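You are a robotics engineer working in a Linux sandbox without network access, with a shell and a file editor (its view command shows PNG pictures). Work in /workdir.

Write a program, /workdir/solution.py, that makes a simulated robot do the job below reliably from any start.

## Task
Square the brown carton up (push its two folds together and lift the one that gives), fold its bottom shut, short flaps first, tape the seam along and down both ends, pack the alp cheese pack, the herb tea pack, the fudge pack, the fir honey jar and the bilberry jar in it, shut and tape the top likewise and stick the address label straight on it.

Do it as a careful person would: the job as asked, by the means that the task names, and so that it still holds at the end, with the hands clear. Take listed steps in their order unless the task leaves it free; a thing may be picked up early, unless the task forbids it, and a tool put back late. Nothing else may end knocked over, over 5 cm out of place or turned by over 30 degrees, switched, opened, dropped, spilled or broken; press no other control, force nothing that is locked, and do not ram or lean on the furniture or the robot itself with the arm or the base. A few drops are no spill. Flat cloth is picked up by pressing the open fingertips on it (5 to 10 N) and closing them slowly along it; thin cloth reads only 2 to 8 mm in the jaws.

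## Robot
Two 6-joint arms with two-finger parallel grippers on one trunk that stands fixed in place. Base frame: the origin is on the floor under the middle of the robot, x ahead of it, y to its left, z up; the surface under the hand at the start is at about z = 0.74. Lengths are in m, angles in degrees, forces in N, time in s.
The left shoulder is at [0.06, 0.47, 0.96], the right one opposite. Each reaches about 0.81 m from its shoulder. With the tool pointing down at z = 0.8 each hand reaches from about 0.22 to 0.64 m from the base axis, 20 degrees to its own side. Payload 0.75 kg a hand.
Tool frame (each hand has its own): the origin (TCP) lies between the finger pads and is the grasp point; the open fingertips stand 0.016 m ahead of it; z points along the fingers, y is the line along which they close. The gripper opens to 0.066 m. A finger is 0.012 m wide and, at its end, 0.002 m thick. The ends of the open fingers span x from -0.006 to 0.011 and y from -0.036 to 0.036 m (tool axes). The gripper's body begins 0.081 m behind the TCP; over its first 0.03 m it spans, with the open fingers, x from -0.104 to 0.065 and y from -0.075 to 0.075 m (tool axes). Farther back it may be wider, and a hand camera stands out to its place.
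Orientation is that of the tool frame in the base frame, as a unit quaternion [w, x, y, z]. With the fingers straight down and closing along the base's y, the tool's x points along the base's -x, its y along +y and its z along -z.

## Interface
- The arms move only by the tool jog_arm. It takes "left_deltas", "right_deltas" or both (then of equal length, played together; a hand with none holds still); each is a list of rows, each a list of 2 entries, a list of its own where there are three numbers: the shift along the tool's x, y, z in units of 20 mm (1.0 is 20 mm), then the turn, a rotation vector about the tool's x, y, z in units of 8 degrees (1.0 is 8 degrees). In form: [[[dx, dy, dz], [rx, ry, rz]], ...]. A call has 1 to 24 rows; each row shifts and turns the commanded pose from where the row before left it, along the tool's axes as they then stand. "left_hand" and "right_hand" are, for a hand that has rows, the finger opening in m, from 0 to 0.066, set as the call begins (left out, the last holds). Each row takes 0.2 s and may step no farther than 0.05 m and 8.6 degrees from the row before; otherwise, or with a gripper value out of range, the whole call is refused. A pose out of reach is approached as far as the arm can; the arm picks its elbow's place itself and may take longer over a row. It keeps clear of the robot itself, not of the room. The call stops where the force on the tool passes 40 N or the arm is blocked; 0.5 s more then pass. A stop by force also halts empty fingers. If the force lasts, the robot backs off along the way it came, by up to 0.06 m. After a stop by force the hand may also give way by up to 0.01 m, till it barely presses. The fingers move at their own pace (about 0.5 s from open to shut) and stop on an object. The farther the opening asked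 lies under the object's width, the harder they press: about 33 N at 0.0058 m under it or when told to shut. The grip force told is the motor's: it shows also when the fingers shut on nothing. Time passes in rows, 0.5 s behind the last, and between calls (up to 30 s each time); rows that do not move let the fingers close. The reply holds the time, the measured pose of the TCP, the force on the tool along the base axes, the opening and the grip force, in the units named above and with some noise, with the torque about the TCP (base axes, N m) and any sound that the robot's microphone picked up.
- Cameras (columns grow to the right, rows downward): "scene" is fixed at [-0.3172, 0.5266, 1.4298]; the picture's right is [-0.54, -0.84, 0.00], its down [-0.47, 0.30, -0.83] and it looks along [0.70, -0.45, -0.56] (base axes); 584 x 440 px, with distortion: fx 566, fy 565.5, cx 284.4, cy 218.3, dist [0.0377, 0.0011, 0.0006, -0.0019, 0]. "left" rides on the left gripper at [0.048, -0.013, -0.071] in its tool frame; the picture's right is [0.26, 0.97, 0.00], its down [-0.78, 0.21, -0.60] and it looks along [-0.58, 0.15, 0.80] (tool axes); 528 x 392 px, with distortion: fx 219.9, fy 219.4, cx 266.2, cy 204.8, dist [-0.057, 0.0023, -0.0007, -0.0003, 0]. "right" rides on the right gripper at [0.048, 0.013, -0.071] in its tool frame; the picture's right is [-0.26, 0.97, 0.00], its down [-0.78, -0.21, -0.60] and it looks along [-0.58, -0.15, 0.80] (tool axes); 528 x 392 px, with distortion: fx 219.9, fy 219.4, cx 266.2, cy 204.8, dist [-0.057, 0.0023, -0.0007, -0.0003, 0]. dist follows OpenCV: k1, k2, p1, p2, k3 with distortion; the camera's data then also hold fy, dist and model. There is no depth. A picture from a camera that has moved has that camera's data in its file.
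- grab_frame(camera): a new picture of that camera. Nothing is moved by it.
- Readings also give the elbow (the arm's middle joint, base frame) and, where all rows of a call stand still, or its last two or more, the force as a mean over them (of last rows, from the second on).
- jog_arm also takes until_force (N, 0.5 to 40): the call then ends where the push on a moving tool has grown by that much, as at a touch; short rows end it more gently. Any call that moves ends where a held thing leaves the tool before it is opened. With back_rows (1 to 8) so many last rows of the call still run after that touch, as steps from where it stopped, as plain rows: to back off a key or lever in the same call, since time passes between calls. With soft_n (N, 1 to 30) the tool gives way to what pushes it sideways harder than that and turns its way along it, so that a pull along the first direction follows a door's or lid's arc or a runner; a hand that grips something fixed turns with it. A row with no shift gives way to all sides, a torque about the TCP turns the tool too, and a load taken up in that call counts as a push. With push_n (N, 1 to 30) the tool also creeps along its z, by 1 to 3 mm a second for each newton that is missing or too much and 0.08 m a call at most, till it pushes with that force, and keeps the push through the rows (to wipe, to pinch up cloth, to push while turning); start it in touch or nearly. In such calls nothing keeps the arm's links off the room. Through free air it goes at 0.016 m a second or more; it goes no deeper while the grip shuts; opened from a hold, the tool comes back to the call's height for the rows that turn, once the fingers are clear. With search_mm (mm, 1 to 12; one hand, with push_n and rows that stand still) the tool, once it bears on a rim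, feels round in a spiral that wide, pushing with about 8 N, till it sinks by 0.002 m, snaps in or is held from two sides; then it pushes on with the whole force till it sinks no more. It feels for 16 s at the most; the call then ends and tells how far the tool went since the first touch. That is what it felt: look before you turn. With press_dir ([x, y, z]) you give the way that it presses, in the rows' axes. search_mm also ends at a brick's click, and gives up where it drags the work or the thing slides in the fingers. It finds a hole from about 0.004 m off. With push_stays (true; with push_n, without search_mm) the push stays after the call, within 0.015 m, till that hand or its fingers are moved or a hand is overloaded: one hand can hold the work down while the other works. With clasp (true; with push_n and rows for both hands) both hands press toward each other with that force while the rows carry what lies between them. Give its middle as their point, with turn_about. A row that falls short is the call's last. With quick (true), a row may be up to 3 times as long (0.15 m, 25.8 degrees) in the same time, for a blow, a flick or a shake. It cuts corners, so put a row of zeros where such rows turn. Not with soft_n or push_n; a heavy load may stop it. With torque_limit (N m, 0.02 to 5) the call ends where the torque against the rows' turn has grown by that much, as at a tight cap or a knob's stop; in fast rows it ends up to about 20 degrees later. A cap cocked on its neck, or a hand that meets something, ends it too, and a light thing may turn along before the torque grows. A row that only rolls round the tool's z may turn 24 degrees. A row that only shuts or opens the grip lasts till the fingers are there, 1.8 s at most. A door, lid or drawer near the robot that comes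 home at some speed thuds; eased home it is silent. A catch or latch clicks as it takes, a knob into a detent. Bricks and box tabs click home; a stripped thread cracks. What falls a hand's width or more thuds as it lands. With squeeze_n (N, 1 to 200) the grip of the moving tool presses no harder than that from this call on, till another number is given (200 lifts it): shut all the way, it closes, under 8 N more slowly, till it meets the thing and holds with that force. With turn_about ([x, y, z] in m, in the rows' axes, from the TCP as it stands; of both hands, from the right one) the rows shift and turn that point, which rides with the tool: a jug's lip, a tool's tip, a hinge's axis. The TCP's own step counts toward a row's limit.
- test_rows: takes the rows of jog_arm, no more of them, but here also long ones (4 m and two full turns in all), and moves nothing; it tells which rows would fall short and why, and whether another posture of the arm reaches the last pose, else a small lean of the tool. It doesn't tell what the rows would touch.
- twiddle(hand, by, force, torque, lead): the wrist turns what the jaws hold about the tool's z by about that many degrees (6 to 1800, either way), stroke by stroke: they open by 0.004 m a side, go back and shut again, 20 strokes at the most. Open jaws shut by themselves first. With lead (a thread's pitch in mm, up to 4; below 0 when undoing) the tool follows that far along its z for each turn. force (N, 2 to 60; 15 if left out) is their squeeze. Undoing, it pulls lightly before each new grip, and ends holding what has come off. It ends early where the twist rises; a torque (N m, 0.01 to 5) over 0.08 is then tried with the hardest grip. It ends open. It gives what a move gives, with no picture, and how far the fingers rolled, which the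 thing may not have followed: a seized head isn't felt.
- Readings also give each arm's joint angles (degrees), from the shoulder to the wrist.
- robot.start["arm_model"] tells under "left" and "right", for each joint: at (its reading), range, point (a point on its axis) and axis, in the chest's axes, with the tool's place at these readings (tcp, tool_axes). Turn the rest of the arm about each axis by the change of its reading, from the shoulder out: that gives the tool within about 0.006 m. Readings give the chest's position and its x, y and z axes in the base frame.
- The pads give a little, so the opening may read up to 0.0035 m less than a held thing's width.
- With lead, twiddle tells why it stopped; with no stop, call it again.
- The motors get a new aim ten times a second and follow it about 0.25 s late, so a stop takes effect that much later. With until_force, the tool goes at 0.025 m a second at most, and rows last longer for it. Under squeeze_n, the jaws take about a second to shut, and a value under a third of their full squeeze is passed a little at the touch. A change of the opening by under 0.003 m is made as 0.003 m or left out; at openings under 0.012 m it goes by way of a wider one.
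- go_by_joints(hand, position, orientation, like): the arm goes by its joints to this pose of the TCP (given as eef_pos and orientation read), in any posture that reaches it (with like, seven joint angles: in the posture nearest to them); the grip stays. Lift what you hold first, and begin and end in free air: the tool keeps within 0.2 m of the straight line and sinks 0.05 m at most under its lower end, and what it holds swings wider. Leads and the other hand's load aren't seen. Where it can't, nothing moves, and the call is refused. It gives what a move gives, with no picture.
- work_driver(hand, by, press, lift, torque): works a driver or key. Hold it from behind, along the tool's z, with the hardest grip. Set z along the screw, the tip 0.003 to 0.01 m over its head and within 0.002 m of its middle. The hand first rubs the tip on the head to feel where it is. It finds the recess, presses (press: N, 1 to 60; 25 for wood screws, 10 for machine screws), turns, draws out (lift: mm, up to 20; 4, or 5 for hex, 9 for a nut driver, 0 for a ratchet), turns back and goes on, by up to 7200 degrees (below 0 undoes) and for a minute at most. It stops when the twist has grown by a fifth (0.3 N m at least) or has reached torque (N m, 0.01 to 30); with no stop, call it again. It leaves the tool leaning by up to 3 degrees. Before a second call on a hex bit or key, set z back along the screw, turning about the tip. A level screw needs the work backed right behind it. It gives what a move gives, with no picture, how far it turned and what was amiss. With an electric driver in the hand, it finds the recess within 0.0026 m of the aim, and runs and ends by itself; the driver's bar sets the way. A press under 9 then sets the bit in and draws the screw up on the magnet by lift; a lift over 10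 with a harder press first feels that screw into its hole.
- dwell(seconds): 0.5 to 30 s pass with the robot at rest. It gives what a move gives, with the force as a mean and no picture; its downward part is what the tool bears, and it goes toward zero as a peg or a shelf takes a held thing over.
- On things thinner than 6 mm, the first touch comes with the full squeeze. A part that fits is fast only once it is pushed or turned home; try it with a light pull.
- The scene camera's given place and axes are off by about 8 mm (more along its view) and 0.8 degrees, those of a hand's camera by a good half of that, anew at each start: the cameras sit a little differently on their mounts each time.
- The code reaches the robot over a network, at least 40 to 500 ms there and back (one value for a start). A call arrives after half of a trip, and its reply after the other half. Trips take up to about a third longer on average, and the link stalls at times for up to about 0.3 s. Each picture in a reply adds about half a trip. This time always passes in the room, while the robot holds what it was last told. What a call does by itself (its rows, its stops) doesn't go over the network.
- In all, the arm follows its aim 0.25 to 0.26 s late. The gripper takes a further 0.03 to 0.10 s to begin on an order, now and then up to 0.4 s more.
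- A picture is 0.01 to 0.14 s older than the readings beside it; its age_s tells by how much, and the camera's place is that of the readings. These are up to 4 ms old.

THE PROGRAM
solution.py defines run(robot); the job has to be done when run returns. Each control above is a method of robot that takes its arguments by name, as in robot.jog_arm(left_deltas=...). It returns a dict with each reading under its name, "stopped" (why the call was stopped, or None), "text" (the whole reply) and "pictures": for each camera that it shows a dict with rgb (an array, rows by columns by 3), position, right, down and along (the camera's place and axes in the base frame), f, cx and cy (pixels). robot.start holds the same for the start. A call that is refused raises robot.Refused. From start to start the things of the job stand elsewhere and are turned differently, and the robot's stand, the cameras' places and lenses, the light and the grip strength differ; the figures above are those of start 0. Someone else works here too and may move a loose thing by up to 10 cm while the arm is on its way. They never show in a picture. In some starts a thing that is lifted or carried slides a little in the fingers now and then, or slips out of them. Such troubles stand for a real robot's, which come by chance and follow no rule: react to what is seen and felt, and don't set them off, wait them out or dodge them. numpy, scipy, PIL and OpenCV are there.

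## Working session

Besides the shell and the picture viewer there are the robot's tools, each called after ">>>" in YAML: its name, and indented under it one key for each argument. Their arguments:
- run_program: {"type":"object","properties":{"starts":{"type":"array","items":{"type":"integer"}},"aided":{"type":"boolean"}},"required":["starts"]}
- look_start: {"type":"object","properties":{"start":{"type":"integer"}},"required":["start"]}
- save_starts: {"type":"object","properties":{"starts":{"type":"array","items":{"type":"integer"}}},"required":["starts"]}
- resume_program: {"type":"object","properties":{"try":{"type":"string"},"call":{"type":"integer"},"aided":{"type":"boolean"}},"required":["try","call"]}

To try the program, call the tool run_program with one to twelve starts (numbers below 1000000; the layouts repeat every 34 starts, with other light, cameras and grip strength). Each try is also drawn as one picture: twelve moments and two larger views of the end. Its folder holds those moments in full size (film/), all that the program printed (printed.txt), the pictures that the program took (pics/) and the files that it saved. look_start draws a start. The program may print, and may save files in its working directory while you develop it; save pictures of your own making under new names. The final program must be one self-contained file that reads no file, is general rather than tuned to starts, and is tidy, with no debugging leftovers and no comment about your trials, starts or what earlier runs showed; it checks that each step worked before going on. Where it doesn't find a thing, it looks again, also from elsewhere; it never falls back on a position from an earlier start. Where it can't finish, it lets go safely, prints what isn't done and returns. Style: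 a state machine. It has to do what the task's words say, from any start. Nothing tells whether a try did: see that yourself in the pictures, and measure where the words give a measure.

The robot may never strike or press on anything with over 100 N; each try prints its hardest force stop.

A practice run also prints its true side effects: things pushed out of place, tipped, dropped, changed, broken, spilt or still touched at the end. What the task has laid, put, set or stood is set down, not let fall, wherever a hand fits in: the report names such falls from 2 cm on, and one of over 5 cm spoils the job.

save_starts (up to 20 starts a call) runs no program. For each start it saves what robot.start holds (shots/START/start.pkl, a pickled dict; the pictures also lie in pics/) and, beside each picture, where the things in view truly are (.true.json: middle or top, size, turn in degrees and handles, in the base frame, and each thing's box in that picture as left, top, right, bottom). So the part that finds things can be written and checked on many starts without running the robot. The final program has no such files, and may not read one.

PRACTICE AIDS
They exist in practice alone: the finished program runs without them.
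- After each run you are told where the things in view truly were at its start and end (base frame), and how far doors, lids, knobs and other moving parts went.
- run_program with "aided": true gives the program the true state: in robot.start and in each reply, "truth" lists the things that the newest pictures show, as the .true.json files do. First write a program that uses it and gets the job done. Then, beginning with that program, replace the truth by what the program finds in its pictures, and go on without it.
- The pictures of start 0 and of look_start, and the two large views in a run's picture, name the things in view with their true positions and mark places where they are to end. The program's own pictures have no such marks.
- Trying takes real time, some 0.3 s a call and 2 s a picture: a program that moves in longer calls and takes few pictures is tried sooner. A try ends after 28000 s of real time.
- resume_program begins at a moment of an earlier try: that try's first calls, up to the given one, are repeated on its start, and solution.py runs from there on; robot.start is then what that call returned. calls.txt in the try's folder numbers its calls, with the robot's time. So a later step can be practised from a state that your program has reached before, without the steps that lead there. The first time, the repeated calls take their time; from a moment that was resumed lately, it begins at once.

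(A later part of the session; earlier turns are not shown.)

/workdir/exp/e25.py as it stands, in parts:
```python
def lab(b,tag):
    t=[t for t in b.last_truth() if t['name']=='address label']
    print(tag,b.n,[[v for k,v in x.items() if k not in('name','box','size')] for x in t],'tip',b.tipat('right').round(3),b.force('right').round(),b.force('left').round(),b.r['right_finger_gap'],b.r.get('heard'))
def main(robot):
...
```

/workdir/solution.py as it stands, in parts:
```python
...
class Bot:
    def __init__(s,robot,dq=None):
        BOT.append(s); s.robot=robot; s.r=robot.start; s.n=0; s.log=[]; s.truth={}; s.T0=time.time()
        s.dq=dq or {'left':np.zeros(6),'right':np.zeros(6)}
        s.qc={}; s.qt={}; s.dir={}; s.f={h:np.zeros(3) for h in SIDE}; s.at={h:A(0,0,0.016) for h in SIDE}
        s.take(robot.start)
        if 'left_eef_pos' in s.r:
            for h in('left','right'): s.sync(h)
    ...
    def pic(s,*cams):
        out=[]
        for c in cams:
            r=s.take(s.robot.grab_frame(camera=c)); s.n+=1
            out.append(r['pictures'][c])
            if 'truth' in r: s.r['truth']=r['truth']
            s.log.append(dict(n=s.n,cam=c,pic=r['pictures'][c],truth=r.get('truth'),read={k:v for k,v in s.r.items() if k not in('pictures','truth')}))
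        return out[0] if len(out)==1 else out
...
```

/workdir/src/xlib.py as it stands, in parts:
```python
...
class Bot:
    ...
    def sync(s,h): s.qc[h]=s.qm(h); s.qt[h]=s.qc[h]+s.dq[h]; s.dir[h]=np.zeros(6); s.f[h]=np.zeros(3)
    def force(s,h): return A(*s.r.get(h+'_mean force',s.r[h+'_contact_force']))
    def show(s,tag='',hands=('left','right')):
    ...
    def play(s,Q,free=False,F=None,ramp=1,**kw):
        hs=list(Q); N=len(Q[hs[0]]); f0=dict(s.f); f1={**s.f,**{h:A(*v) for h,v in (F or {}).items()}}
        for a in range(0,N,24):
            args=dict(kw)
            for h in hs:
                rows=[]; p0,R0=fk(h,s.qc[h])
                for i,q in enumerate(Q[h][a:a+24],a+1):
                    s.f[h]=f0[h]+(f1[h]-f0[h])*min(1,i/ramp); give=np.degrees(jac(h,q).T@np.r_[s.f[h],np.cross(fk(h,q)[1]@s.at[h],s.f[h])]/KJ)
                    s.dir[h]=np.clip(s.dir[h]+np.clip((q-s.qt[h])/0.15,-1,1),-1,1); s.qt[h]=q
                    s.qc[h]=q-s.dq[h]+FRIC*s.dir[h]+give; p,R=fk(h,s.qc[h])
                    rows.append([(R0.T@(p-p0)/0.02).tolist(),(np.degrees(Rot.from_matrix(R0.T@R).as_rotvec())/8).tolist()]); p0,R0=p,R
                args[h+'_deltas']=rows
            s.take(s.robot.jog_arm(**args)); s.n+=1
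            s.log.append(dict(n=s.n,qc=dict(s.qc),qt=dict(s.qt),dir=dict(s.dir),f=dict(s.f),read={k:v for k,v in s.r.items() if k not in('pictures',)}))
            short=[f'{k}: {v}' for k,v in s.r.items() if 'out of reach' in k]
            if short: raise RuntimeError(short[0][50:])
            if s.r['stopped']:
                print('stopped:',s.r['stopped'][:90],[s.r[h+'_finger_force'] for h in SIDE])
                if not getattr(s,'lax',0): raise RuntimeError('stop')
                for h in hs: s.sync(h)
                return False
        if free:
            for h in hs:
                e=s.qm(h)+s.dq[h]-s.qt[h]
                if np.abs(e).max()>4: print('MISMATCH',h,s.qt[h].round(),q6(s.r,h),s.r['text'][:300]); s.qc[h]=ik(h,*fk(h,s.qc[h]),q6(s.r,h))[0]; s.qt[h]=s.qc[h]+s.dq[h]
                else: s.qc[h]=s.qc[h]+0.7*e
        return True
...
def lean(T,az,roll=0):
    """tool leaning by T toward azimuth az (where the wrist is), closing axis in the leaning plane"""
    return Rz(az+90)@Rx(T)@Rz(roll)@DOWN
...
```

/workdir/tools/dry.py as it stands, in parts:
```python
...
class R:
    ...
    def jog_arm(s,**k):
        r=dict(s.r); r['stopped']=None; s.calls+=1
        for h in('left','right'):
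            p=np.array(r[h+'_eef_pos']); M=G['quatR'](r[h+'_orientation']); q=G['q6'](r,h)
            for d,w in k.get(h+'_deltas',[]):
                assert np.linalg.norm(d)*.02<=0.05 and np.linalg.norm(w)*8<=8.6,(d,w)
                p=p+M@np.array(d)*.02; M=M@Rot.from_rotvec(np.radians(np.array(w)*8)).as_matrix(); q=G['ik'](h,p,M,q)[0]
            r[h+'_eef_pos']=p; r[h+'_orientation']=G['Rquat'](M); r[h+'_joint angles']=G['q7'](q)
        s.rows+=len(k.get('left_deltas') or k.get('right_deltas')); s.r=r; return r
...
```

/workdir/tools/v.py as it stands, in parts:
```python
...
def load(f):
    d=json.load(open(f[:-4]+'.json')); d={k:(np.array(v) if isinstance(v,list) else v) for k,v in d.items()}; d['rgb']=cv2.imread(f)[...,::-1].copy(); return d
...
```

View /workdir/tmp/m.png

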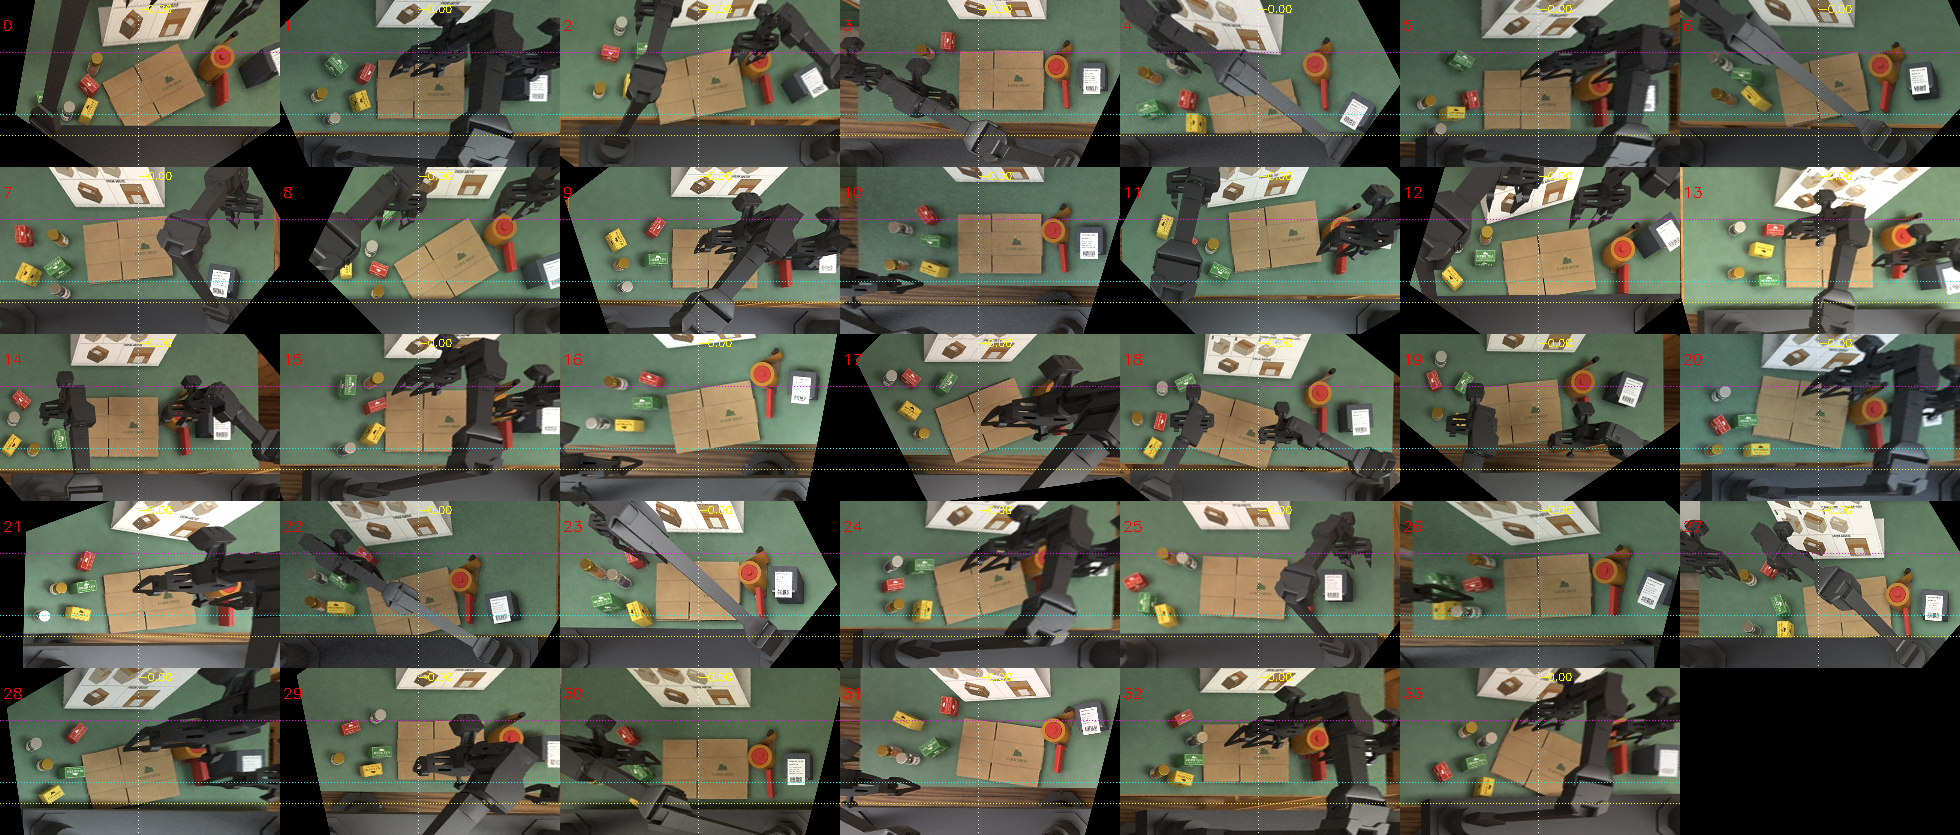

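```bash
cd /workdir; cat > src/p0_base.py <<'EOF'
"""Sets up a carton, packs it, tapes it shut and labels it, with two arms and their cameras.

Lengths are in m, angles in degrees, forces in N. Poses are 4 x 4 matrices in the base frame.
"""
import itertools
from dataclasses import dataclass, field, replace

import cv2
import numpy as np
from scipy.ndimage import map_coordinates
from scipy.spatial.transform import Rotation

X, Y, Z = np.eye(3)
TABLE = 0.74


class Trouble(Exception):
    """A step did not go as it should."""


# ---------------------------------------------------------------- geometry

def vec(*values):
    return np.array(values, float)


def unit(v):
    return v / np.linalg.norm(v, axis=-1, keepdims=True)


def sin(degrees):
    return np.sin(np.radians(degrees))


def cos(degrees):
    return np.cos(np.radians(degrees))


def wrap(degrees, period=360):
    return (degrees + period / 2) % period - period / 2


def azimuth(v):
    return np.degrees(np.arctan2(v[..., 1], v[..., 0]))


def heading(degrees):
    return vec(cos(degrees), sin(degrees), 0)


def spin(axis, degrees):
    """The rotation about an axis, or one for each of several angles."""
    return Rotation.from_rotvec(np.multiply.outer(np.radians(degrees), unit(axis))).as_matrix()


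def rotation(rotation_vector):
    return Rotation.from_rotvec(rotation_vector, degrees=True).as_matrix()


def turn_between(a, b):
    """The rotation vector from pose a to pose b, in the axes of a."""
    relative = np.swapaxes(a[..., :3, :3], -1, -2) @ b[..., :3, :3]
    return Rotation.from_matrix(relative).as_rotvec(degrees=True)


def axes_from(z, y):
    """Axes with the given z, and y as near to the given one as it can be."""
    z = unit(z)
    y = unit(y - z * (y @ z))
    return np.column_stack([np.cross(y, z), y, z])


def pose(position=(0, 0, 0), axes=np.eye(3)):
    matrix = np.zeros(np.shape(axes)[:-2] + (4, 4))
    matrix[..., :3, :3], matrix[..., :3, 3], matrix[..., 3, 3] = axes, position, 1
    return matrix


def shifted(frame, shift):
    return pose(shift) @ frame


def carry(frame, points):
    """Points given in a frame, in that frame's parent."""
    return np.asarray(points, float) @ frame[:3, :3].T + frame[:3, 3]


def within(frame, points):
    """Points given in a frame's parent, in that frame."""
    return (np.asarray(points, float) - frame[:3, 3]) @ frame[:3, :3]


def between(a, b, shares):
    """The poses at these shares of the straight way from a to b."""
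    shares = np.asarray(shares, float)[:, None]
    return pose(a[:3, 3] + shares * (b[:3, 3] - a[:3, 3]), a[:3, :3] @ rotation(shares * turn_between(a, b)))


@dataclass
class Block:
    """A cuboid that the arms have to keep clear of."""
    frame: np.ndarray
    half: np.ndarray

    @classmethod
    def spanning(cls, low, high, frame=np.eye(4)):
        low, high = vec(*low), vec(*high)
        return cls(frame @ pose((low + high) / 2), (high - low) / 2)

    def distance(self, points):
        beyond = np.abs(within(self.frame, points)) - self.half
        return np.linalg.norm(np.maximum(beyond, 0), axis=-1) + np.minimum(beyond.max(-1), 0)

EOF
cat > src/p1_arm.py <<'EOF'

# ---------------------------------------------------------------- the arms

UPPER_ARM, FOREARM, HAND, ELBOW_BEND = 0.30594, 0.3, 0.2, 11.31
WRIST_REACH = 0.601
# The wrist stays bent to one side, because rows can't pass through its straight position.
JOINT_LOW = vec(-168, -98, 8, -168, 10, -168)
JOINT_HIGH = vec(168, 66, 172, 168, 121, 168)
JOINT_LEVER = np.radians(vec(0.5, 0.5, 0.4, 0.2, 0.2, 0.12))
JOINT_FRICTION = vec(0.1, 0.95, 0.48, 0.15, 0.15, 0.1)
JOINT_STIFFNESS = vec(160, 170, 150, 70, 45, 6)
FINGERTIP = 0.016
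OPEN = 0.066
DOWN = axes_from(-Z, Y)
FINGER_RINGS = vec(0.001, 0.011, 0.023, 0.038, 0.055, 0.075)
TIP_BALLS = 12
HAND_BALLS = np.array([(0, y, -0.092, 0.02) for y in (-0.058, -0.03, 0, 0.03, 0.058)]
                      + [(0.05, y, -0.086, 0.017) for y in (-0.012, 0.012)]
                      + [(-0.082, 0, -0.12, 0.03), (-0.04, 0, -0.125, 0.026)]
                      + [(0, 0, z, 0.036) for z in (-0.128, -0.165, -0.2)])
NO_LOAD = np.zeros((0, 4))
ROBOT_BLOCKS = [Block.spanning((-0.3, -0.64, 0.6), (0.18, 0.64, 0.83)),
                Block.spanning((-0.26, -0.06, 0.8), (-0.14, 0.06, 1.8))]


def at_tip(point, axes):
    """The tool pose with the fingertips at a point."""
    return pose(point - FINGERTIP * axes[:, 2], axes)


def leaning(degrees, toward):
    """Tool axes, pointing down but for a lean toward an azimuth, the jaws closing in the plane of the lean."""
    return spin(Z, toward + 90) @ spin(X, degrees) @ DOWN


def rolled(frame):
    """The same grip with the two fingers swapped."""
    return frame @ pose(axes=spin(Z, 180))


class Arm:
    """One arm: its kinematics, its shape and what it was last told."""

    def __init__(self, name):
        self.name = name
        self.mirror = -1 if name == "left" else 1
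        self.shoulder = vec(0.06, -0.47 * self.mirror, 0.96)
        self.offsets = np.zeros(6)      # true joint angles less their readings
        self.read = np.zeros(6)         # the joint angles that the motors report
        self.aim = np.zeros(6)          # the true joint angles wanted
        self.sent = np.zeros(6)         # the command that is to bring them about
        self.drift = np.zeros(6)        # the way that each joint last moved
        self.push = np.zeros(3)         # the force that the hand is to exert
        self.push_point = FINGERTIP * Z
        self.gap = OPEN
        self.load = NO_LOAD             # balls round what it holds, in the tool frame

    def chain(self, q):
        """The elbow, the wrist, and the axes of the base, the forearm and the tool."""
        base = spin(Z, self.mirror * q[..., 0])
        elbow = self.shoulder + UPPER_ARM * (base @ spin(Y, q[..., 1] + ELBOW_BEND))[..., 2]
        fore = base @ spin(Y, q[..., 1] + q[..., 2])
        tool = fore @ spin(Z, self.mirror * q[..., 3]) @ spin(Y, q[..., 4]) @ spin(Z, self.mirror * q[..., 5])
        return elbow, elbow + FOREARM * fore[..., 2], base, fore, tool

    def tool(self, q):
        _, wrist, _, _, axes = self.chain(q)
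        return pose(wrist + HAND * axes[..., 2], axes)

    def joints(self, frames):
        """Joint angles for tool poses, and how far inside its range the arm stays (degrees or mm)."""
        frames = np.asarray(frames)
        span = frames[..., :3, 3] - HAND * frames[..., :3, 2] - self.shoulder
        reach = np.linalg.norm(span, axis=-1)
        fold = np.degrees(np.arccos(np.clip(
            (reach ** 2 - UPPER_ARM ** 2 - FOREARM ** 2) / (2 * UPPER_ARM * FOREARM), -1, 1)))
        upper = np.degrees(np.arccos(span[..., 2] / reach)
                           - np.arctan2(FOREARM * sin(fold), UPPER_ARM + FOREARM * cos(fold)))
        m = np.swapaxes(spin(Z, azimuth(span)) @ spin(Y, upper + fold), -1, -2) @ frames[..., :3, :3]
        q = np.stack([self.mirror * azimuth(span), upper - ELBOW_BEND, fold + ELBOW_BEND,
                      self.mirror * azimuth(m[..., :, 2]), np.degrees(np.arccos(np.clip(m[..., 2, 2], -1, 1))),
                      self.mirror * np.degrees(np.arctan2(m[..., 2, 1], -m[..., 2, 0]))], -1)
        return q, np.minimum(np.minimum(q - JOINT_LOW, JOINT_HIGH - q).min(-1), 1000 * (WRIST_REACH - reach))

    def give(self, q, force):
        """How far the joints yield when the hand exerts a force."""
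        elbow, wrist, base, fore, tool = self.chain(q)
        point = wrist + tool @ (HAND * Z + self.push_point)
        axes = [self.mirror * Z, base[:, 1], base[:, 1], self.mirror * fore[:, 2],
                (fore @ spin(Z, self.mirror * q[3]))[:, 1], self.mirror * tool[:, 2]]
        pivots = np.array([self.shoulder, self.shoulder, elbow, wrist, wrist, wrist])
        return np.degrees(np.cross(axes, point - pivots) @ force / JOINT_STIFFNESS)

    def hand_balls(self, gap):
        """Balls (x, y, z, radius) that fill the hand and its load, in the tool frame, fingertips first."""
        radius = np.minimum(0.001 + 0.195 * FINGER_RINGS, 0.012)
        width = np.minimum(0.006 + 0.39 * FINGER_RINGS, 0.03) - radius
        fingers = [(a * w, b * (gap / 2 + r), FINGERTIP - d, r)
                   for d, r, w in zip(FINGER_RINGS, radius, width) for a in (-1, 1) for b in (-1, 1)]
        return np.vstack([fingers, HAND_BALLS, self.load])

    def balls(self, q, gap=None):
        """Centres and radii of balls that fill the arm, for each row of joint angles. The upper arm's come last."""
        hand = self.hand_balls(self.gap if gap is None else gap)
        elbow, wrist, _, _, tool = self.chain(np.atleast_2d(q))
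        centres = [wrist[:, None] + (hand[:, :3] + HAND * Z) @ np.swapaxes(tool, 1, 2),
                   wrist[:, None] + vec(0.15, 0.3, 0.45, 0.6, 0.8)[:, None] * (elbow - wrist)[:, None],
                   elbow[:, None] + vec(0, 0.25, 0.5, 0.75, 1)[:, None] * (self.shoulder - elbow)[:, None],
                   np.broadcast_to(self.shoulder - 0.08 * Z, (len(tool), 1, 3))]
        return np.concatenate(centres, 1), np.r_[hand[:, 3], [0.038] * 5, 0.055, 0.045, 0.045, 0.045, 0.07, 0.09]

    def clearance(self, q, blocks, other=None, gap=None, touching=False):
        """The least room round the arm for each row of joint angles.

        other holds the balls of the other arm. With touching, the fingertips and the load don't count.
        """
        centres, radii = self.balls(q, gap)
        moving = np.arange(len(radii) - 6)
        if touching:
            moving = np.r_[TIP_BALLS:len(moving) - 5 - len(self.load), moving[-5:]]
        points, sizes = centres[:, moving], radii[moving]
        room = [(block.distance(points) - sizes).min(1) for block in blocks + ROBOT_BLOCKS]
        room.append((points[..., 2] - TABLE - sizes).min(1))
        own = np.linalg.norm(points[:, :-5, None] - centres[:, None, -5:], axis=-1)
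        room.append((own - sizes[:-5, None] - radii[-5:]).min((1, 2)))
        if other is not None:
            apart = np.linalg.norm(centres[:, :, None] - other[0][:, None], axis=-1)
            room.append((apart - radii[:, None] - other[1]).min((1, 2)))
        return np.min(room, 0)

    @property
    def where(self):
        """The tool's pose as measured."""
        return self.tool(self.read + self.offsets)

    @property
    def target(self):
        return self.tool(self.aim)

    @property
    def tip(self):
        return carry(self.where, FINGERTIP * Z)


def joint_line(points, spacing):
    """Evenly spaced joint angles along a chain of joint angles, both ends included."""
    points = np.array(points)
    along = np.r_[0, np.cumsum(np.linalg.norm(np.diff(points, axis=0) * JOINT_LEVER, axis=1) + 1e-9)]
    marks = np.linspace(0, along[-1], int(along[-1] / spacing) + 2)
    return np.column_stack([np.interp(marks, along, joint) for joint in points.T])


def find_route(arm, goal, blocks, other, gap, max_tilt=120):
    """A chain of joint angles from the arm's aim to a goal that keeps clear of everything, or None."""
    ends = np.array([arm.aim, goal])
    end_room = arm.clearance(ends, blocks, other, gap) - 0.003
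    rng = np.random.default_rng(0)

    def clear(a, b):
        line = joint_line([a, b], 0.015)
        from_ends = np.linalg.norm((line[:, None] - ends) * JOINT_LEVER, axis=-1)
        wanted = np.minimum((end_room + 0.12 * from_ends).min(1), 0.022)
        return (np.all(-arm.tool(line)[:, 2, 2] > cos(max_tilt))
                and np.all(arm.clearance(line, blocks, other, gap) > wanted))

    def length(chain):
        return np.linalg.norm(np.diff(chain, axis=0) * JOINT_LEVER, axis=1).sum()

    def shortened(chain):
        for _ in range(60):
            marks = joint_line(chain, 0.03)
            i, j = np.sort(rng.choice(len(marks), 2, replace=False))
            along = np.array([length(chain[:k + 1]) for k in range(len(chain))]) / length(chain) * (len(marks) - 1)
            shorter = np.vstack([chain[along < i], marks[[i, j]], chain[along > j + 1e-6]])
            if length(shorter) < length(chain) - 0.01 and clear(marks[i], marks[j]):
                chain = shorter
        return chain

    if clear(*ends):
        return ends
    trees = [[ends[:1]], [ends[1:]]]
    for k in range(1200):
        grown, opposite = trees[k % 2], trees[1 - k % 2]
        if k < 12:
            sample = arm.joints(shifted(arm.tool(ends[k % 2]), 0.04 * (1 + k // 2) * Z))[0]
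        else:
            sample = ends[0] + rng.uniform(-0.2, 1.2, 6) * (ends[1] - ends[0]) + rng.normal(0, 30, 6)
        sample = np.clip(sample, JOINT_LOW + 3, JOINT_HIGH - 3)
        branch = min(grown, key=lambda chain: length([chain[-1], sample]))
        node = branch[-1] + (sample - branch[-1]) * min(1, rng.uniform(0.04, 0.3) / length([branch[-1], sample]))
        if not clear(branch[-1], node):
            continue
        grown.append(np.vstack([branch, node]))
        for meeting in sorted(opposite, key=lambda chain: length([chain[-1], node]))[:2]:
            if clear(node, meeting[-1]):
                chain = np.vstack([grown[-1], meeting[::-1]])
                return shortened(chain[::-1] if k % 2 else chain)
    return None


class Body:
    """Moves the two arms and keeps their readings."""

    def __init__(self, robot):
        self.robot = robot
        self.left, self.right = self.arms = Arm("left"), Arm("right")
        self.sounds = []
        self.note(robot.start)
        for arm in self.arms:
            self.adopt(arm)

    def other(self, arm):
        return self.right if arm is self.left else self.left

    def note(self, reply):
        self.reply = reply
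        if reply.get("heard"):
            self.sounds.append(str(reply["heard"]))
        for arm in self.arms:
            w, x, y, z = reply[arm.name + "_orientation"]
            frame = pose(reply[arm.name + "_eef_pos"], Rotation.from_quat([x, y, z, w]).as_matrix())
            arm.read = arm.joints(frame)[0]

    @staticmethod
    def adopt(arm):
        """Takes the measured pose as the commanded one, as the robot does after a stop."""
        arm.sent, arm.aim = arm.read.copy(), arm.read + arm.offsets
        arm.drift, arm.push = np.zeros(6), np.zeros(3)

    def opening(self, arm):
        return self.reply[arm.name + "_finger_gap"]

    def force(self, arm):
        return vec(*self.reply[arm.name + "_contact_force"])

    def play(self, tracks, rest=1, push=None, gaps=None, **options):
        """Follows rows of joint angles, leading the soft joints by their friction and by the push wanted."""
        count = len(next(iter(tracks.values())))
        states = {}
        for arm, track in tracks.items():
            force = vec(*(push or {}).get(arm, arm.push))
            aim, drift, rows = arm.aim, arm.drift, [np.r_[arm.sent, arm.aim, arm.drift, arm.push]]
            for k, q in enumerate(track, 1):
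                now = arm.push + (force - arm.push) * k / count
                drift, aim = np.clip(drift + (q - aim) / 0.15, -1, 1), q
                rows.append(np.r_[q - arm.offsets + JOINT_FRICTION * drift + arm.give(q, now), q, drift, now])
            states[arm] = np.array(rows)
        parts = np.ones(count)
        for arm, rows in states.items():
            frames = arm.tool(rows[:, :6])
            parts = np.maximum.reduce([parts, np.linalg.norm(np.diff(frames[:, :3, 3], axis=0), axis=1) / 0.042,
                                       np.linalg.norm(turn_between(frames[:-1], frames[1:]), axis=1) / 7.8])
        marks = np.r_[0, np.concatenate([k + np.arange(1, n + 1) / n for k, n in enumerate(np.ceil(parts))]),
                      [count] * rest]
        for arm, rows in states.items():
            states[arm] = np.column_stack([np.interp(marks, np.arange(count + 1), column) for column in rows.T])
        for arm, gap in (gaps or {}).items():
            options[arm.name + "_hand"] = arm.gap = float(gap)
        for first in range(0, len(marks) - 1, 24):
            self.send({arm: rows[first:first + 25] for arm, rows in states.items()}, options)

    def send(self, states, options):
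        deltas = {}
        for arm, rows in states.items():
            frames = arm.tool(rows[:, :6])
            shifts = np.einsum("nij,ni->nj", frames[:-1, :3, :3], np.diff(frames[:, :3, 3], axis=0))
            turns = turn_between(frames[:-1], frames[1:])
            deltas[arm.name + "_deltas"] = np.stack([shifts / 0.02, turns / 8], 1).tolist()
            arm.sent, arm.aim, arm.drift, arm.push = np.split(rows[-1], [6, 12, 18])
        self.note(self.robot.jog_arm(**deltas, **options))
        short = any("out of reach" in key for key in self.reply)
        if short or self.reply["stopped"]:
            for arm in states:
                self.adopt(arm)
            raise Trouble("a pose was out of reach" if short else f"the arm stopped: {self.reply['stopped']}")

    def move(self, ways, step=0.025, turn=6.0, rows=1, **options):
        """Goes in straight lines through one or more tool poses for each arm, the arms in step."""
        ways = {arm: np.concatenate([[arm.target], np.reshape(way, (-1, 4, 4))]) for arm, way in ways.items()}
        counts = rows
        for way in ways.values():
            counts = np.maximum(counts, np.maximum(np.linalg.norm(np.diff(way[:, :3, 3], axis=0), axis=1) / step,
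                                                   np.linalg.norm(turn_between(way[:-1], way[1:]), axis=1) / turn))
        counts = np.ceil(counts - 1e-6)
        tracks = {}
        for arm, way in ways.items():
            frames = np.concatenate([between(a, b, np.arange(1, n + 1) / n) for a, b, n in zip(way, way[1:], counts)])
            tracks[arm], margins = arm.joints(frames)
            jumps = np.abs(np.diff(np.vstack([arm.aim, tracks[arm]]), axis=0))
            if margins.min() < min(-3, arm.joints(way[0])[1] - 1) or jumps.max() > 60:
                raise Trouble(f"the {arm.name} arm can't follow its way")
        self.play(tracks, **options)

    def stay(self, *arms, **options):
        self.move({arm: arm.target for arm in arms}, **options)

    def grip(self, arm, gap, **options):
        self.stay(arm, gaps={arm: gap}, rest=4, **options)

    def settle(self, *arms):
        """In free air, learns how far each arm sags under its command, to make up for it from now on."""
        for arm in arms:
            arm.sent = arm.sent + 0.7 * np.clip(arm.read + arm.offsets - arm.aim, -3, 3)

    def travel(self, goals, blocks, gaps=None, max_tilt=120):
        """Takes the arms to tool poses (or joint angles) by routes that keep clear of the blocks and each other."""
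        goals = {arm: goal if goal.ndim == 1 else arm.joints(goal)[0] for arm, goal in goals.items()}
        gaps = gaps or {}
        for order in itertools.permutations(goals):
            routes, standing = {}, {arm: arm.aim for arm in self.arms}
            for arm in order:
                other = self.other(arm)
                route = find_route(arm, goals[arm], blocks, other.balls(standing[other]), gaps.get(arm), max_tilt)
                if route is None:
                    break
                routes[arm], standing[arm] = route, goals[arm]
            else:
                break
        else:
            raise Trouble("no clear route")
        lines = {arm: joint_line(route, 0.035) for arm, route in routes.items()}
        count = max(map(len, lines.values()))
        even = {arm: line[np.minimum(np.arange(count), len(line) - 1)] for arm, line in lines.items()}
        together = len(even) == 1 or self.left.clearance(
            even[self.left], [], self.right.balls(even[self.right])).min() > 0.025
        for batch in [even] if together else [{arm: line} for arm, line in lines.items()]:
            self.play({arm: line[1:] for arm, line in batch.items()}, rest=2,
                      push={arm: np.zeros(3) for arm in batch}, gaps={arm: gaps[arm] for arm in batch if arm in gaps})
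            self.settle(*batch)

EOF
cat > tmp/design.py <<'EOF'
exec(open('src/p0_base.py').read()+open('src/p1_arm.py').read())
np.set_printoptions(precision=2,suppress=True,linewidth=200)
arm=Arm('left'); rng=np.random.default_rng(1)
MOUNT=pose((0.048,-0.013,-0.071),Rotation.from_matrix(np.array([(0.26,0.97,0),(-0.78,0.21,-0.60),(-0.58,0.15,0.80)]).T).as_matrix())
def cam(q,x): return arm.tool(q+x[:6])@MOUNT@pose(x[9:12]/1000,rotation(x[6:9]))
def J(q):
    c0=cam(q,np.zeros(12)); o=[]
    for k in range(12):
        c=cam(q,np.eye(12)[k]*0.01); o.append(np.r_[turn_between(c0,c)/0.35,(c[:3,3]-c0[:3,3])/0.0018]/0.01)
    return np.array(o).T
def Jt(q):
    f=lambda x:carry(arm.tool(q+x[:6]),FINGERTIP*Z); return np.array([(f(np.eye(12)[k]*0.01)-f(np.zeros(12)))/0.01 for k in range(12)]).T*1000
blocks=[Block.spanning((-1,-1,0),(1,1,0.86)),Block.spanning((-1,-1,0),(1,0.02,2)),Block.spanning((0.56,-0.35,0),(1,0.35,0.95)),Block.spanning((0.62,-0.35,0),(1,0.35,1.07))]
P=np.array([(0.39+a*0.14,b*0.2,0.75) for a in np.linspace(-1,1,7) for b in np.linspace(-1,1,9) if abs(a)==1 or abs(b)==1])
C=[]
while len(C)<700:
    eye=rng.uniform((0.15,0.05,0.96),(0.55,0.36,1.16)); t=vec(0.39,0.04,0.75)+rng.uniform(-1,1,3)*(0.06,0.08,0)
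    if np.linalg.norm(eye-t)>0.42: continue
    T=pose(eye,axes_from(t-eye,rng.normal(size=3)))@np.linalg.inv(MOUNT); q,m=arm.joints(T)
    if m<8 or arm.clearance(q,blocks)[0]<0.012: continue
    c=within(cam(q,np.zeros(12)),P); u=c[:,:2]/c[:,2:]*220+(266,205)
    vis=(c[:,2]>0)&(u[:,0]>10)&(u[:,0]<518)&(u[:,1]>10)&(u[:,1]<382)&~((u[:,1]>170)&((u[:,0]<170)|(u[:,0]>335)))
    if vis.mean()<0.7: continue
    C.append(q)
C=np.array(C); I=[J(q).T@J(q) for q in C]
W=[]
while len(W)<150:
    p=rng.uniform((0.25,-0.1,0.75),(0.52,0.45,0.98)); q,m=arm.joints(at_tip(p,leaning(rng.uniform(0,55),rng.uniform(0,360))@spin(Z,rng.uniform(0,360))))
    if m>0: W.append(Jt(q))
W=np.vstack(W); G=W.T@W/150; prior=np.diag(1/np.r_[[3]*6,[0.4]*3,[3]*3]**2)
cost=lambda S:np.sqrt(np.trace(G@np.linalg.inv(prior+sum(I[i] for i in S))))
for n in(6,8,10):
    S=list(rng.choice(len(C),n))
    for it in range(3):
        for k in range(n):
            rest=S[:k]+S[k+1:]; ok=[i for i in range(len(C)) if all(np.abs(C[i]-C[j]).max()>25 for j in rest)]; S[k]=min(ok,key=lambda i:cost(rest+[i]))
    print(n,cost(S))
    if n==8: best=S
d=lambda a,b:np.linalg.norm((a-b)*JOINT_LEVER)
o=min(itertools.permutations(best),key=lambda s:sum(d(C[a],C[b]) for a,b in zip(s,s[1:])))
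for i in o: print(tuple(int(v) for v in C[i].round()),cam(C[i],np.zeros(12))[:3,3])
for eye,t in(((0.3,0.38,1.08),(0.38,0.38,0.75)),((0.5,0.36,1.08),(0.46,0.38,0.75)),((0.4,0.5,1.06),(0.38,0.42,0.75))):
  for up in (X,-X,Y,-Y):
    q,m=arm.joints(pose(eye,axes_from(vec(*t)-eye,up))@np.linalg.inv(MOUNT)); print(eye,up,q.round(),m.round())
EOF
python3 tmp/design.py
```

```text
6 1.412308907773771
8 1.2305564184948952
10 1.0966796289421648
(90, 14, 128, -104, 63, -80) [0.17 0.07 1.01]
(81, -3, 118, -69, 50, -117) [0.23 0.09 1.11]
(73, 2, 128, -50, 52, 11) [0.22 0.23 0.96]
(70, 0, 114, -16, 56, 21) [0.18 0.18 1.  ]
(25, 38, 62, 15, 105, -79) [0.47 0.29 0.99]
(38, 29, 54, 31, 87, 115) [0.43 0.06 1.14]
(14, 25, 84, 57, 78, 101) [0.52 0.23 1.06]
(8, 25, 107, 83, 65, 94) [0.52 0.29 0.98]
(0.3, 0.38, 1.08) [1. 0. 0.] [ 15.  -0. 106.   6.  97.  -0.] 24.0
(0.3, 0.38, 1.08) [-1. -0. -0.] [  40.  -38.  149.  -52.   38. -122.] 23.0
(0.3, 0.38, 1.08) [0. 1. 0.] [ -7. -22. 133.  42.  67.  47.] 39.0
(0.3, 0.38, 1.08) [-0. -1. -0.] [ 43.  -6. 119. -35.  87. -50.] 34.0
(0.5, 0.36, 1.08) [1. 0. 0.] [ 11.  56.  22.   9. 145.   3.] -24.0
(0.5, 0.36, 1.08) [-1. -0. -0.] [  19.    1.  107.  -17.   46. -168.] 0.0
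(0.5, 0.36, 1.08) [0. 1. 0.] [-0. 19. 83. 33. 86. 72.] 35.0
(0.5, 0.36, 1.08) [-0. -1. -0.] [ 27.  31.  66. -34. 106. -83.] 15.0
(0.4, 0.5, 1.06) [1. 0. 0.] [ -6.  24.  83.   8. 115. -25.] 6.0
(0.4, 0.5, 1.06) [-1. -0. -0.] [-12. -19. 133.  31.  39. 137.] 29.0
(0.4, 0.5, 1.06) [0. 1. 0.] [-25.  11. 107.  43.  92.  41.] 29.0
(0.4, 0.5, 1.06) [-0. -1. -0.] [ 11.   2. 107. -22.  80. -89.] 41.0
```

```bash
cd /workdir; df -h . | tail -1; du -sh runs; cat > src/dev.py <<'EOF'

# ================================================================ development wrapper
import pickle, time, traceback, io, os
np.set_printoptions(precision=3, suppress=True, linewidth=200)
class Tap:
    def __init__(s, robot):
        s.robot, s.start, s.Refused, s.n, s.truth, s.shots, s.last, s.fresh = robot, robot.start, robot.Refused, 0, {}, [], robot.start, []
        s.keep(robot.start)
    def keep(s, r):
        if 'truth' in r: s.fresh = r['truth']
        for t in r.get('truth') or []: s.truth[t['name']] = dict(t, n=s.n)
        if 'left_eef_pos' in r: s.last = r
    def __getattr__(s, name):
        f = getattr(s.robot, name)
        def call(**k):
            r = f(**k); s.n += 1; s.keep(r)
            if r.get('heard') and VERBOSE: print('      heard', s.n, r['heard'])
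            if name == 'grab_frame':
                b = BODY[0]
                s.shots.append(dict(n=s.n, cam=k['camera'], truth=r.get('truth'), read=[a.read.copy() for a in b.arms], gap=[b.opening(a) for a in b.arms], load=[a.load for a in b.arms], offsets=[a.offsets.copy() for a in b.arms]))
            return r
        return call
class Dump(pickle.Pickler):
    def persistent_id(s, o):
        if isinstance(o, Tap): return 'tap'
        if isinstance(o, type) and globals().get(o.__name__) is o and o.__module__ == Tap.__module__: return o.__name__
class Load(pickle.Unpickler):
    def persistent_load(s, name): return TAP[0] if name == 'tap' else globals()[name]
TAP, BODY, VERBOSE = [], [], False
_init = Body.__init__
def _body(s, robot): BODY[:] = [s]; _init(s, robot)
Body.__init__ = _body
def run(robot):
    TAP[:] = [Tap(robot)]; t0 = time.time()
    try: main(TAP[0])
    except Exception as e: print('EXC', repr(e)[:300], [(f.name, f.lineno) for f in traceback.extract_tb(e.__traceback__)][2:])
    pickle.dump(TAP[0].shots, open('shots.pkl', 'wb')); print(f'calls {TAP[0].n} real {time.time()-t0:.0f}s cpu {time.process_time():.0f}s'); print(' ' * 6000)
EOF
cat > exp/s1.py <<'EOF'
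SURVEY=[(90,14,128,-104,63,-80),(81,-3,118,-69,50,-117),(73,2,128,-50,52,11),(70,0,114,-16,56,21),(15,0,106,6,97,0),(11,2,107,-22,80,-89),(25,38,62,15,105,-79),(38,29,54,31,87,115),(14,25,84,57,78,101),(8,25,107,83,65,94),(0,19,83,33,86,72)]
def main(robot):
    b=Body(robot); blocks=[Block.spanning((-1,-1,0),(1,1,0.85)),Block.spanning((0.57,-0.35,0),(1,0.35,0.95)),Block.spanning((0.63,-0.35,0),(1,0.35,1.07))]
    for k,q in enumerate(SURVEY):
        b.travel({a:vec(*q) for a in b.arms},blocks)
        print(k,robot.n,b.reply['time'],*[(a.read-a.aim).round(1) for a in b.arms])
        for a in b.arms: robot.grab_frame(camera=a.name)
        if k in(5,): robot.grab_frame(camera='scene')
EOF
cat src/p0_base.py src/p1_arm.py src/dev.py exp/s1.py > solution.py
cat > tools/dry2.py <<'EOF'
import sys,pickle,runpy,numpy as np,os,time
from scipy.spatial.transform import Rotation as Rot
os.chdir('/workdir/tmp'); G=runpy.run_path('/workdir/solution.py')
class R:
    Refused=ValueError
    def __init__(s,st): s.start=pickle.load(open(f'/workdir/shots/{st}/start.pkl','rb')); s.r=dict(s.start); s.r['stopped']=None
    def jog_arm(s,**k):
        r=dict(s.r)
        for h in('left','right'):
            p=np.array(r[h+'_eef_pos']); w,x,y,z=r[h+'_orientation']; M=Rot.from_quat([x,y,z,w]).as_matrix()
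            for d,w in k.get(h+'_deltas',[]):
                assert np.linalg.norm(d)*.02<=0.05 and np.linalg.norm(w)*8<=8.6,(d,w)
                p=p+M@np.array(d)*.02; M=M@Rot.from_rotvec(np.radians(np.array(w)*8)).as_matrix()
            r[h+'_eef_pos']=p; r[h+'_orientation']=np.roll(Rot.from_matrix(M).as_quat(),1)
        r['time']+=0.8+0.2*len(k.get('left_deltas') or k.get('right_deltas')); s.r=r; return r
    def grab_frame(s,camera): return {'pictures':{camera:None}}
for st in sys.argv[1:]: G['run'](R(st))
EOF
python3 tools/dry2.py $(seq 0 33) | grep -E 'EXC|^10 |^0 ' | cut -c1-12 | tr '\n' ';'; python3 tools/dry2.py 8 | grep calls
```

```text
/dev/vda        252G  2.2G   79G   3% /
671M	runs
0 4 21.20000;10 36 60.800;0 3 13.60000;10 35 53.200;0 3 13.60000;10 35 53.200;0 2 10.0 [ 0;10 34 49.6 [;0 3 14.20000;10 35 53.800;0 3 14.60000;10 35 54.200;0 2 11.20000;10 34 50.800;0 3 14.8 [ 0;10 35 54.400;0 2 10.4 [ 0;10 34 50.000;0 2 10.4 [ 0;10 34 50.000;0 2 10.4 [ 0;10 34 50.000;0 3 12.8 [ 0;10 35 52.4 [;0 2 11.20000;10 34 50.800;0 3 12.8 [ 0;10 35 52.4 [;0 3 13.60000;10 35 53.200;0 3 14.0 [ 0;10 35 53.6 [;0 2 10.4 [ 0;10 34 50.000;0 2 10.4 [ 0;10 34 50.000;0 3 12.40000;10 35 52.000;0 3 14.8 [-0;10 35 54.400;0 3 13.20000;10 35 52.800;0 3 14.0 [ 0;10 35 53.6 [;0 3 14.60000;10 35 54.200;0 3 12.40000;10 35 52.000;0 2 10.8 [ 0;10 34 50.4 [;0 3 14.40000;10 35 54.000;0 2 10.8 [ 0;10 34 50.4 [;0 2 10.4 [ 0;10 34 50.000;0 3 13.20000;10 35 52.800;0 2 10.8 [ 0;10 34 50.4 [;0 3 13.20000;10 35 52.800;0 2 10.0 [ 0;10 34 49.6 [;0 3 12.8 [ 0;10 35 52.4 [;0 3 14.40000;10 35 54.000;calls 36 real 0s cpu 1s
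```

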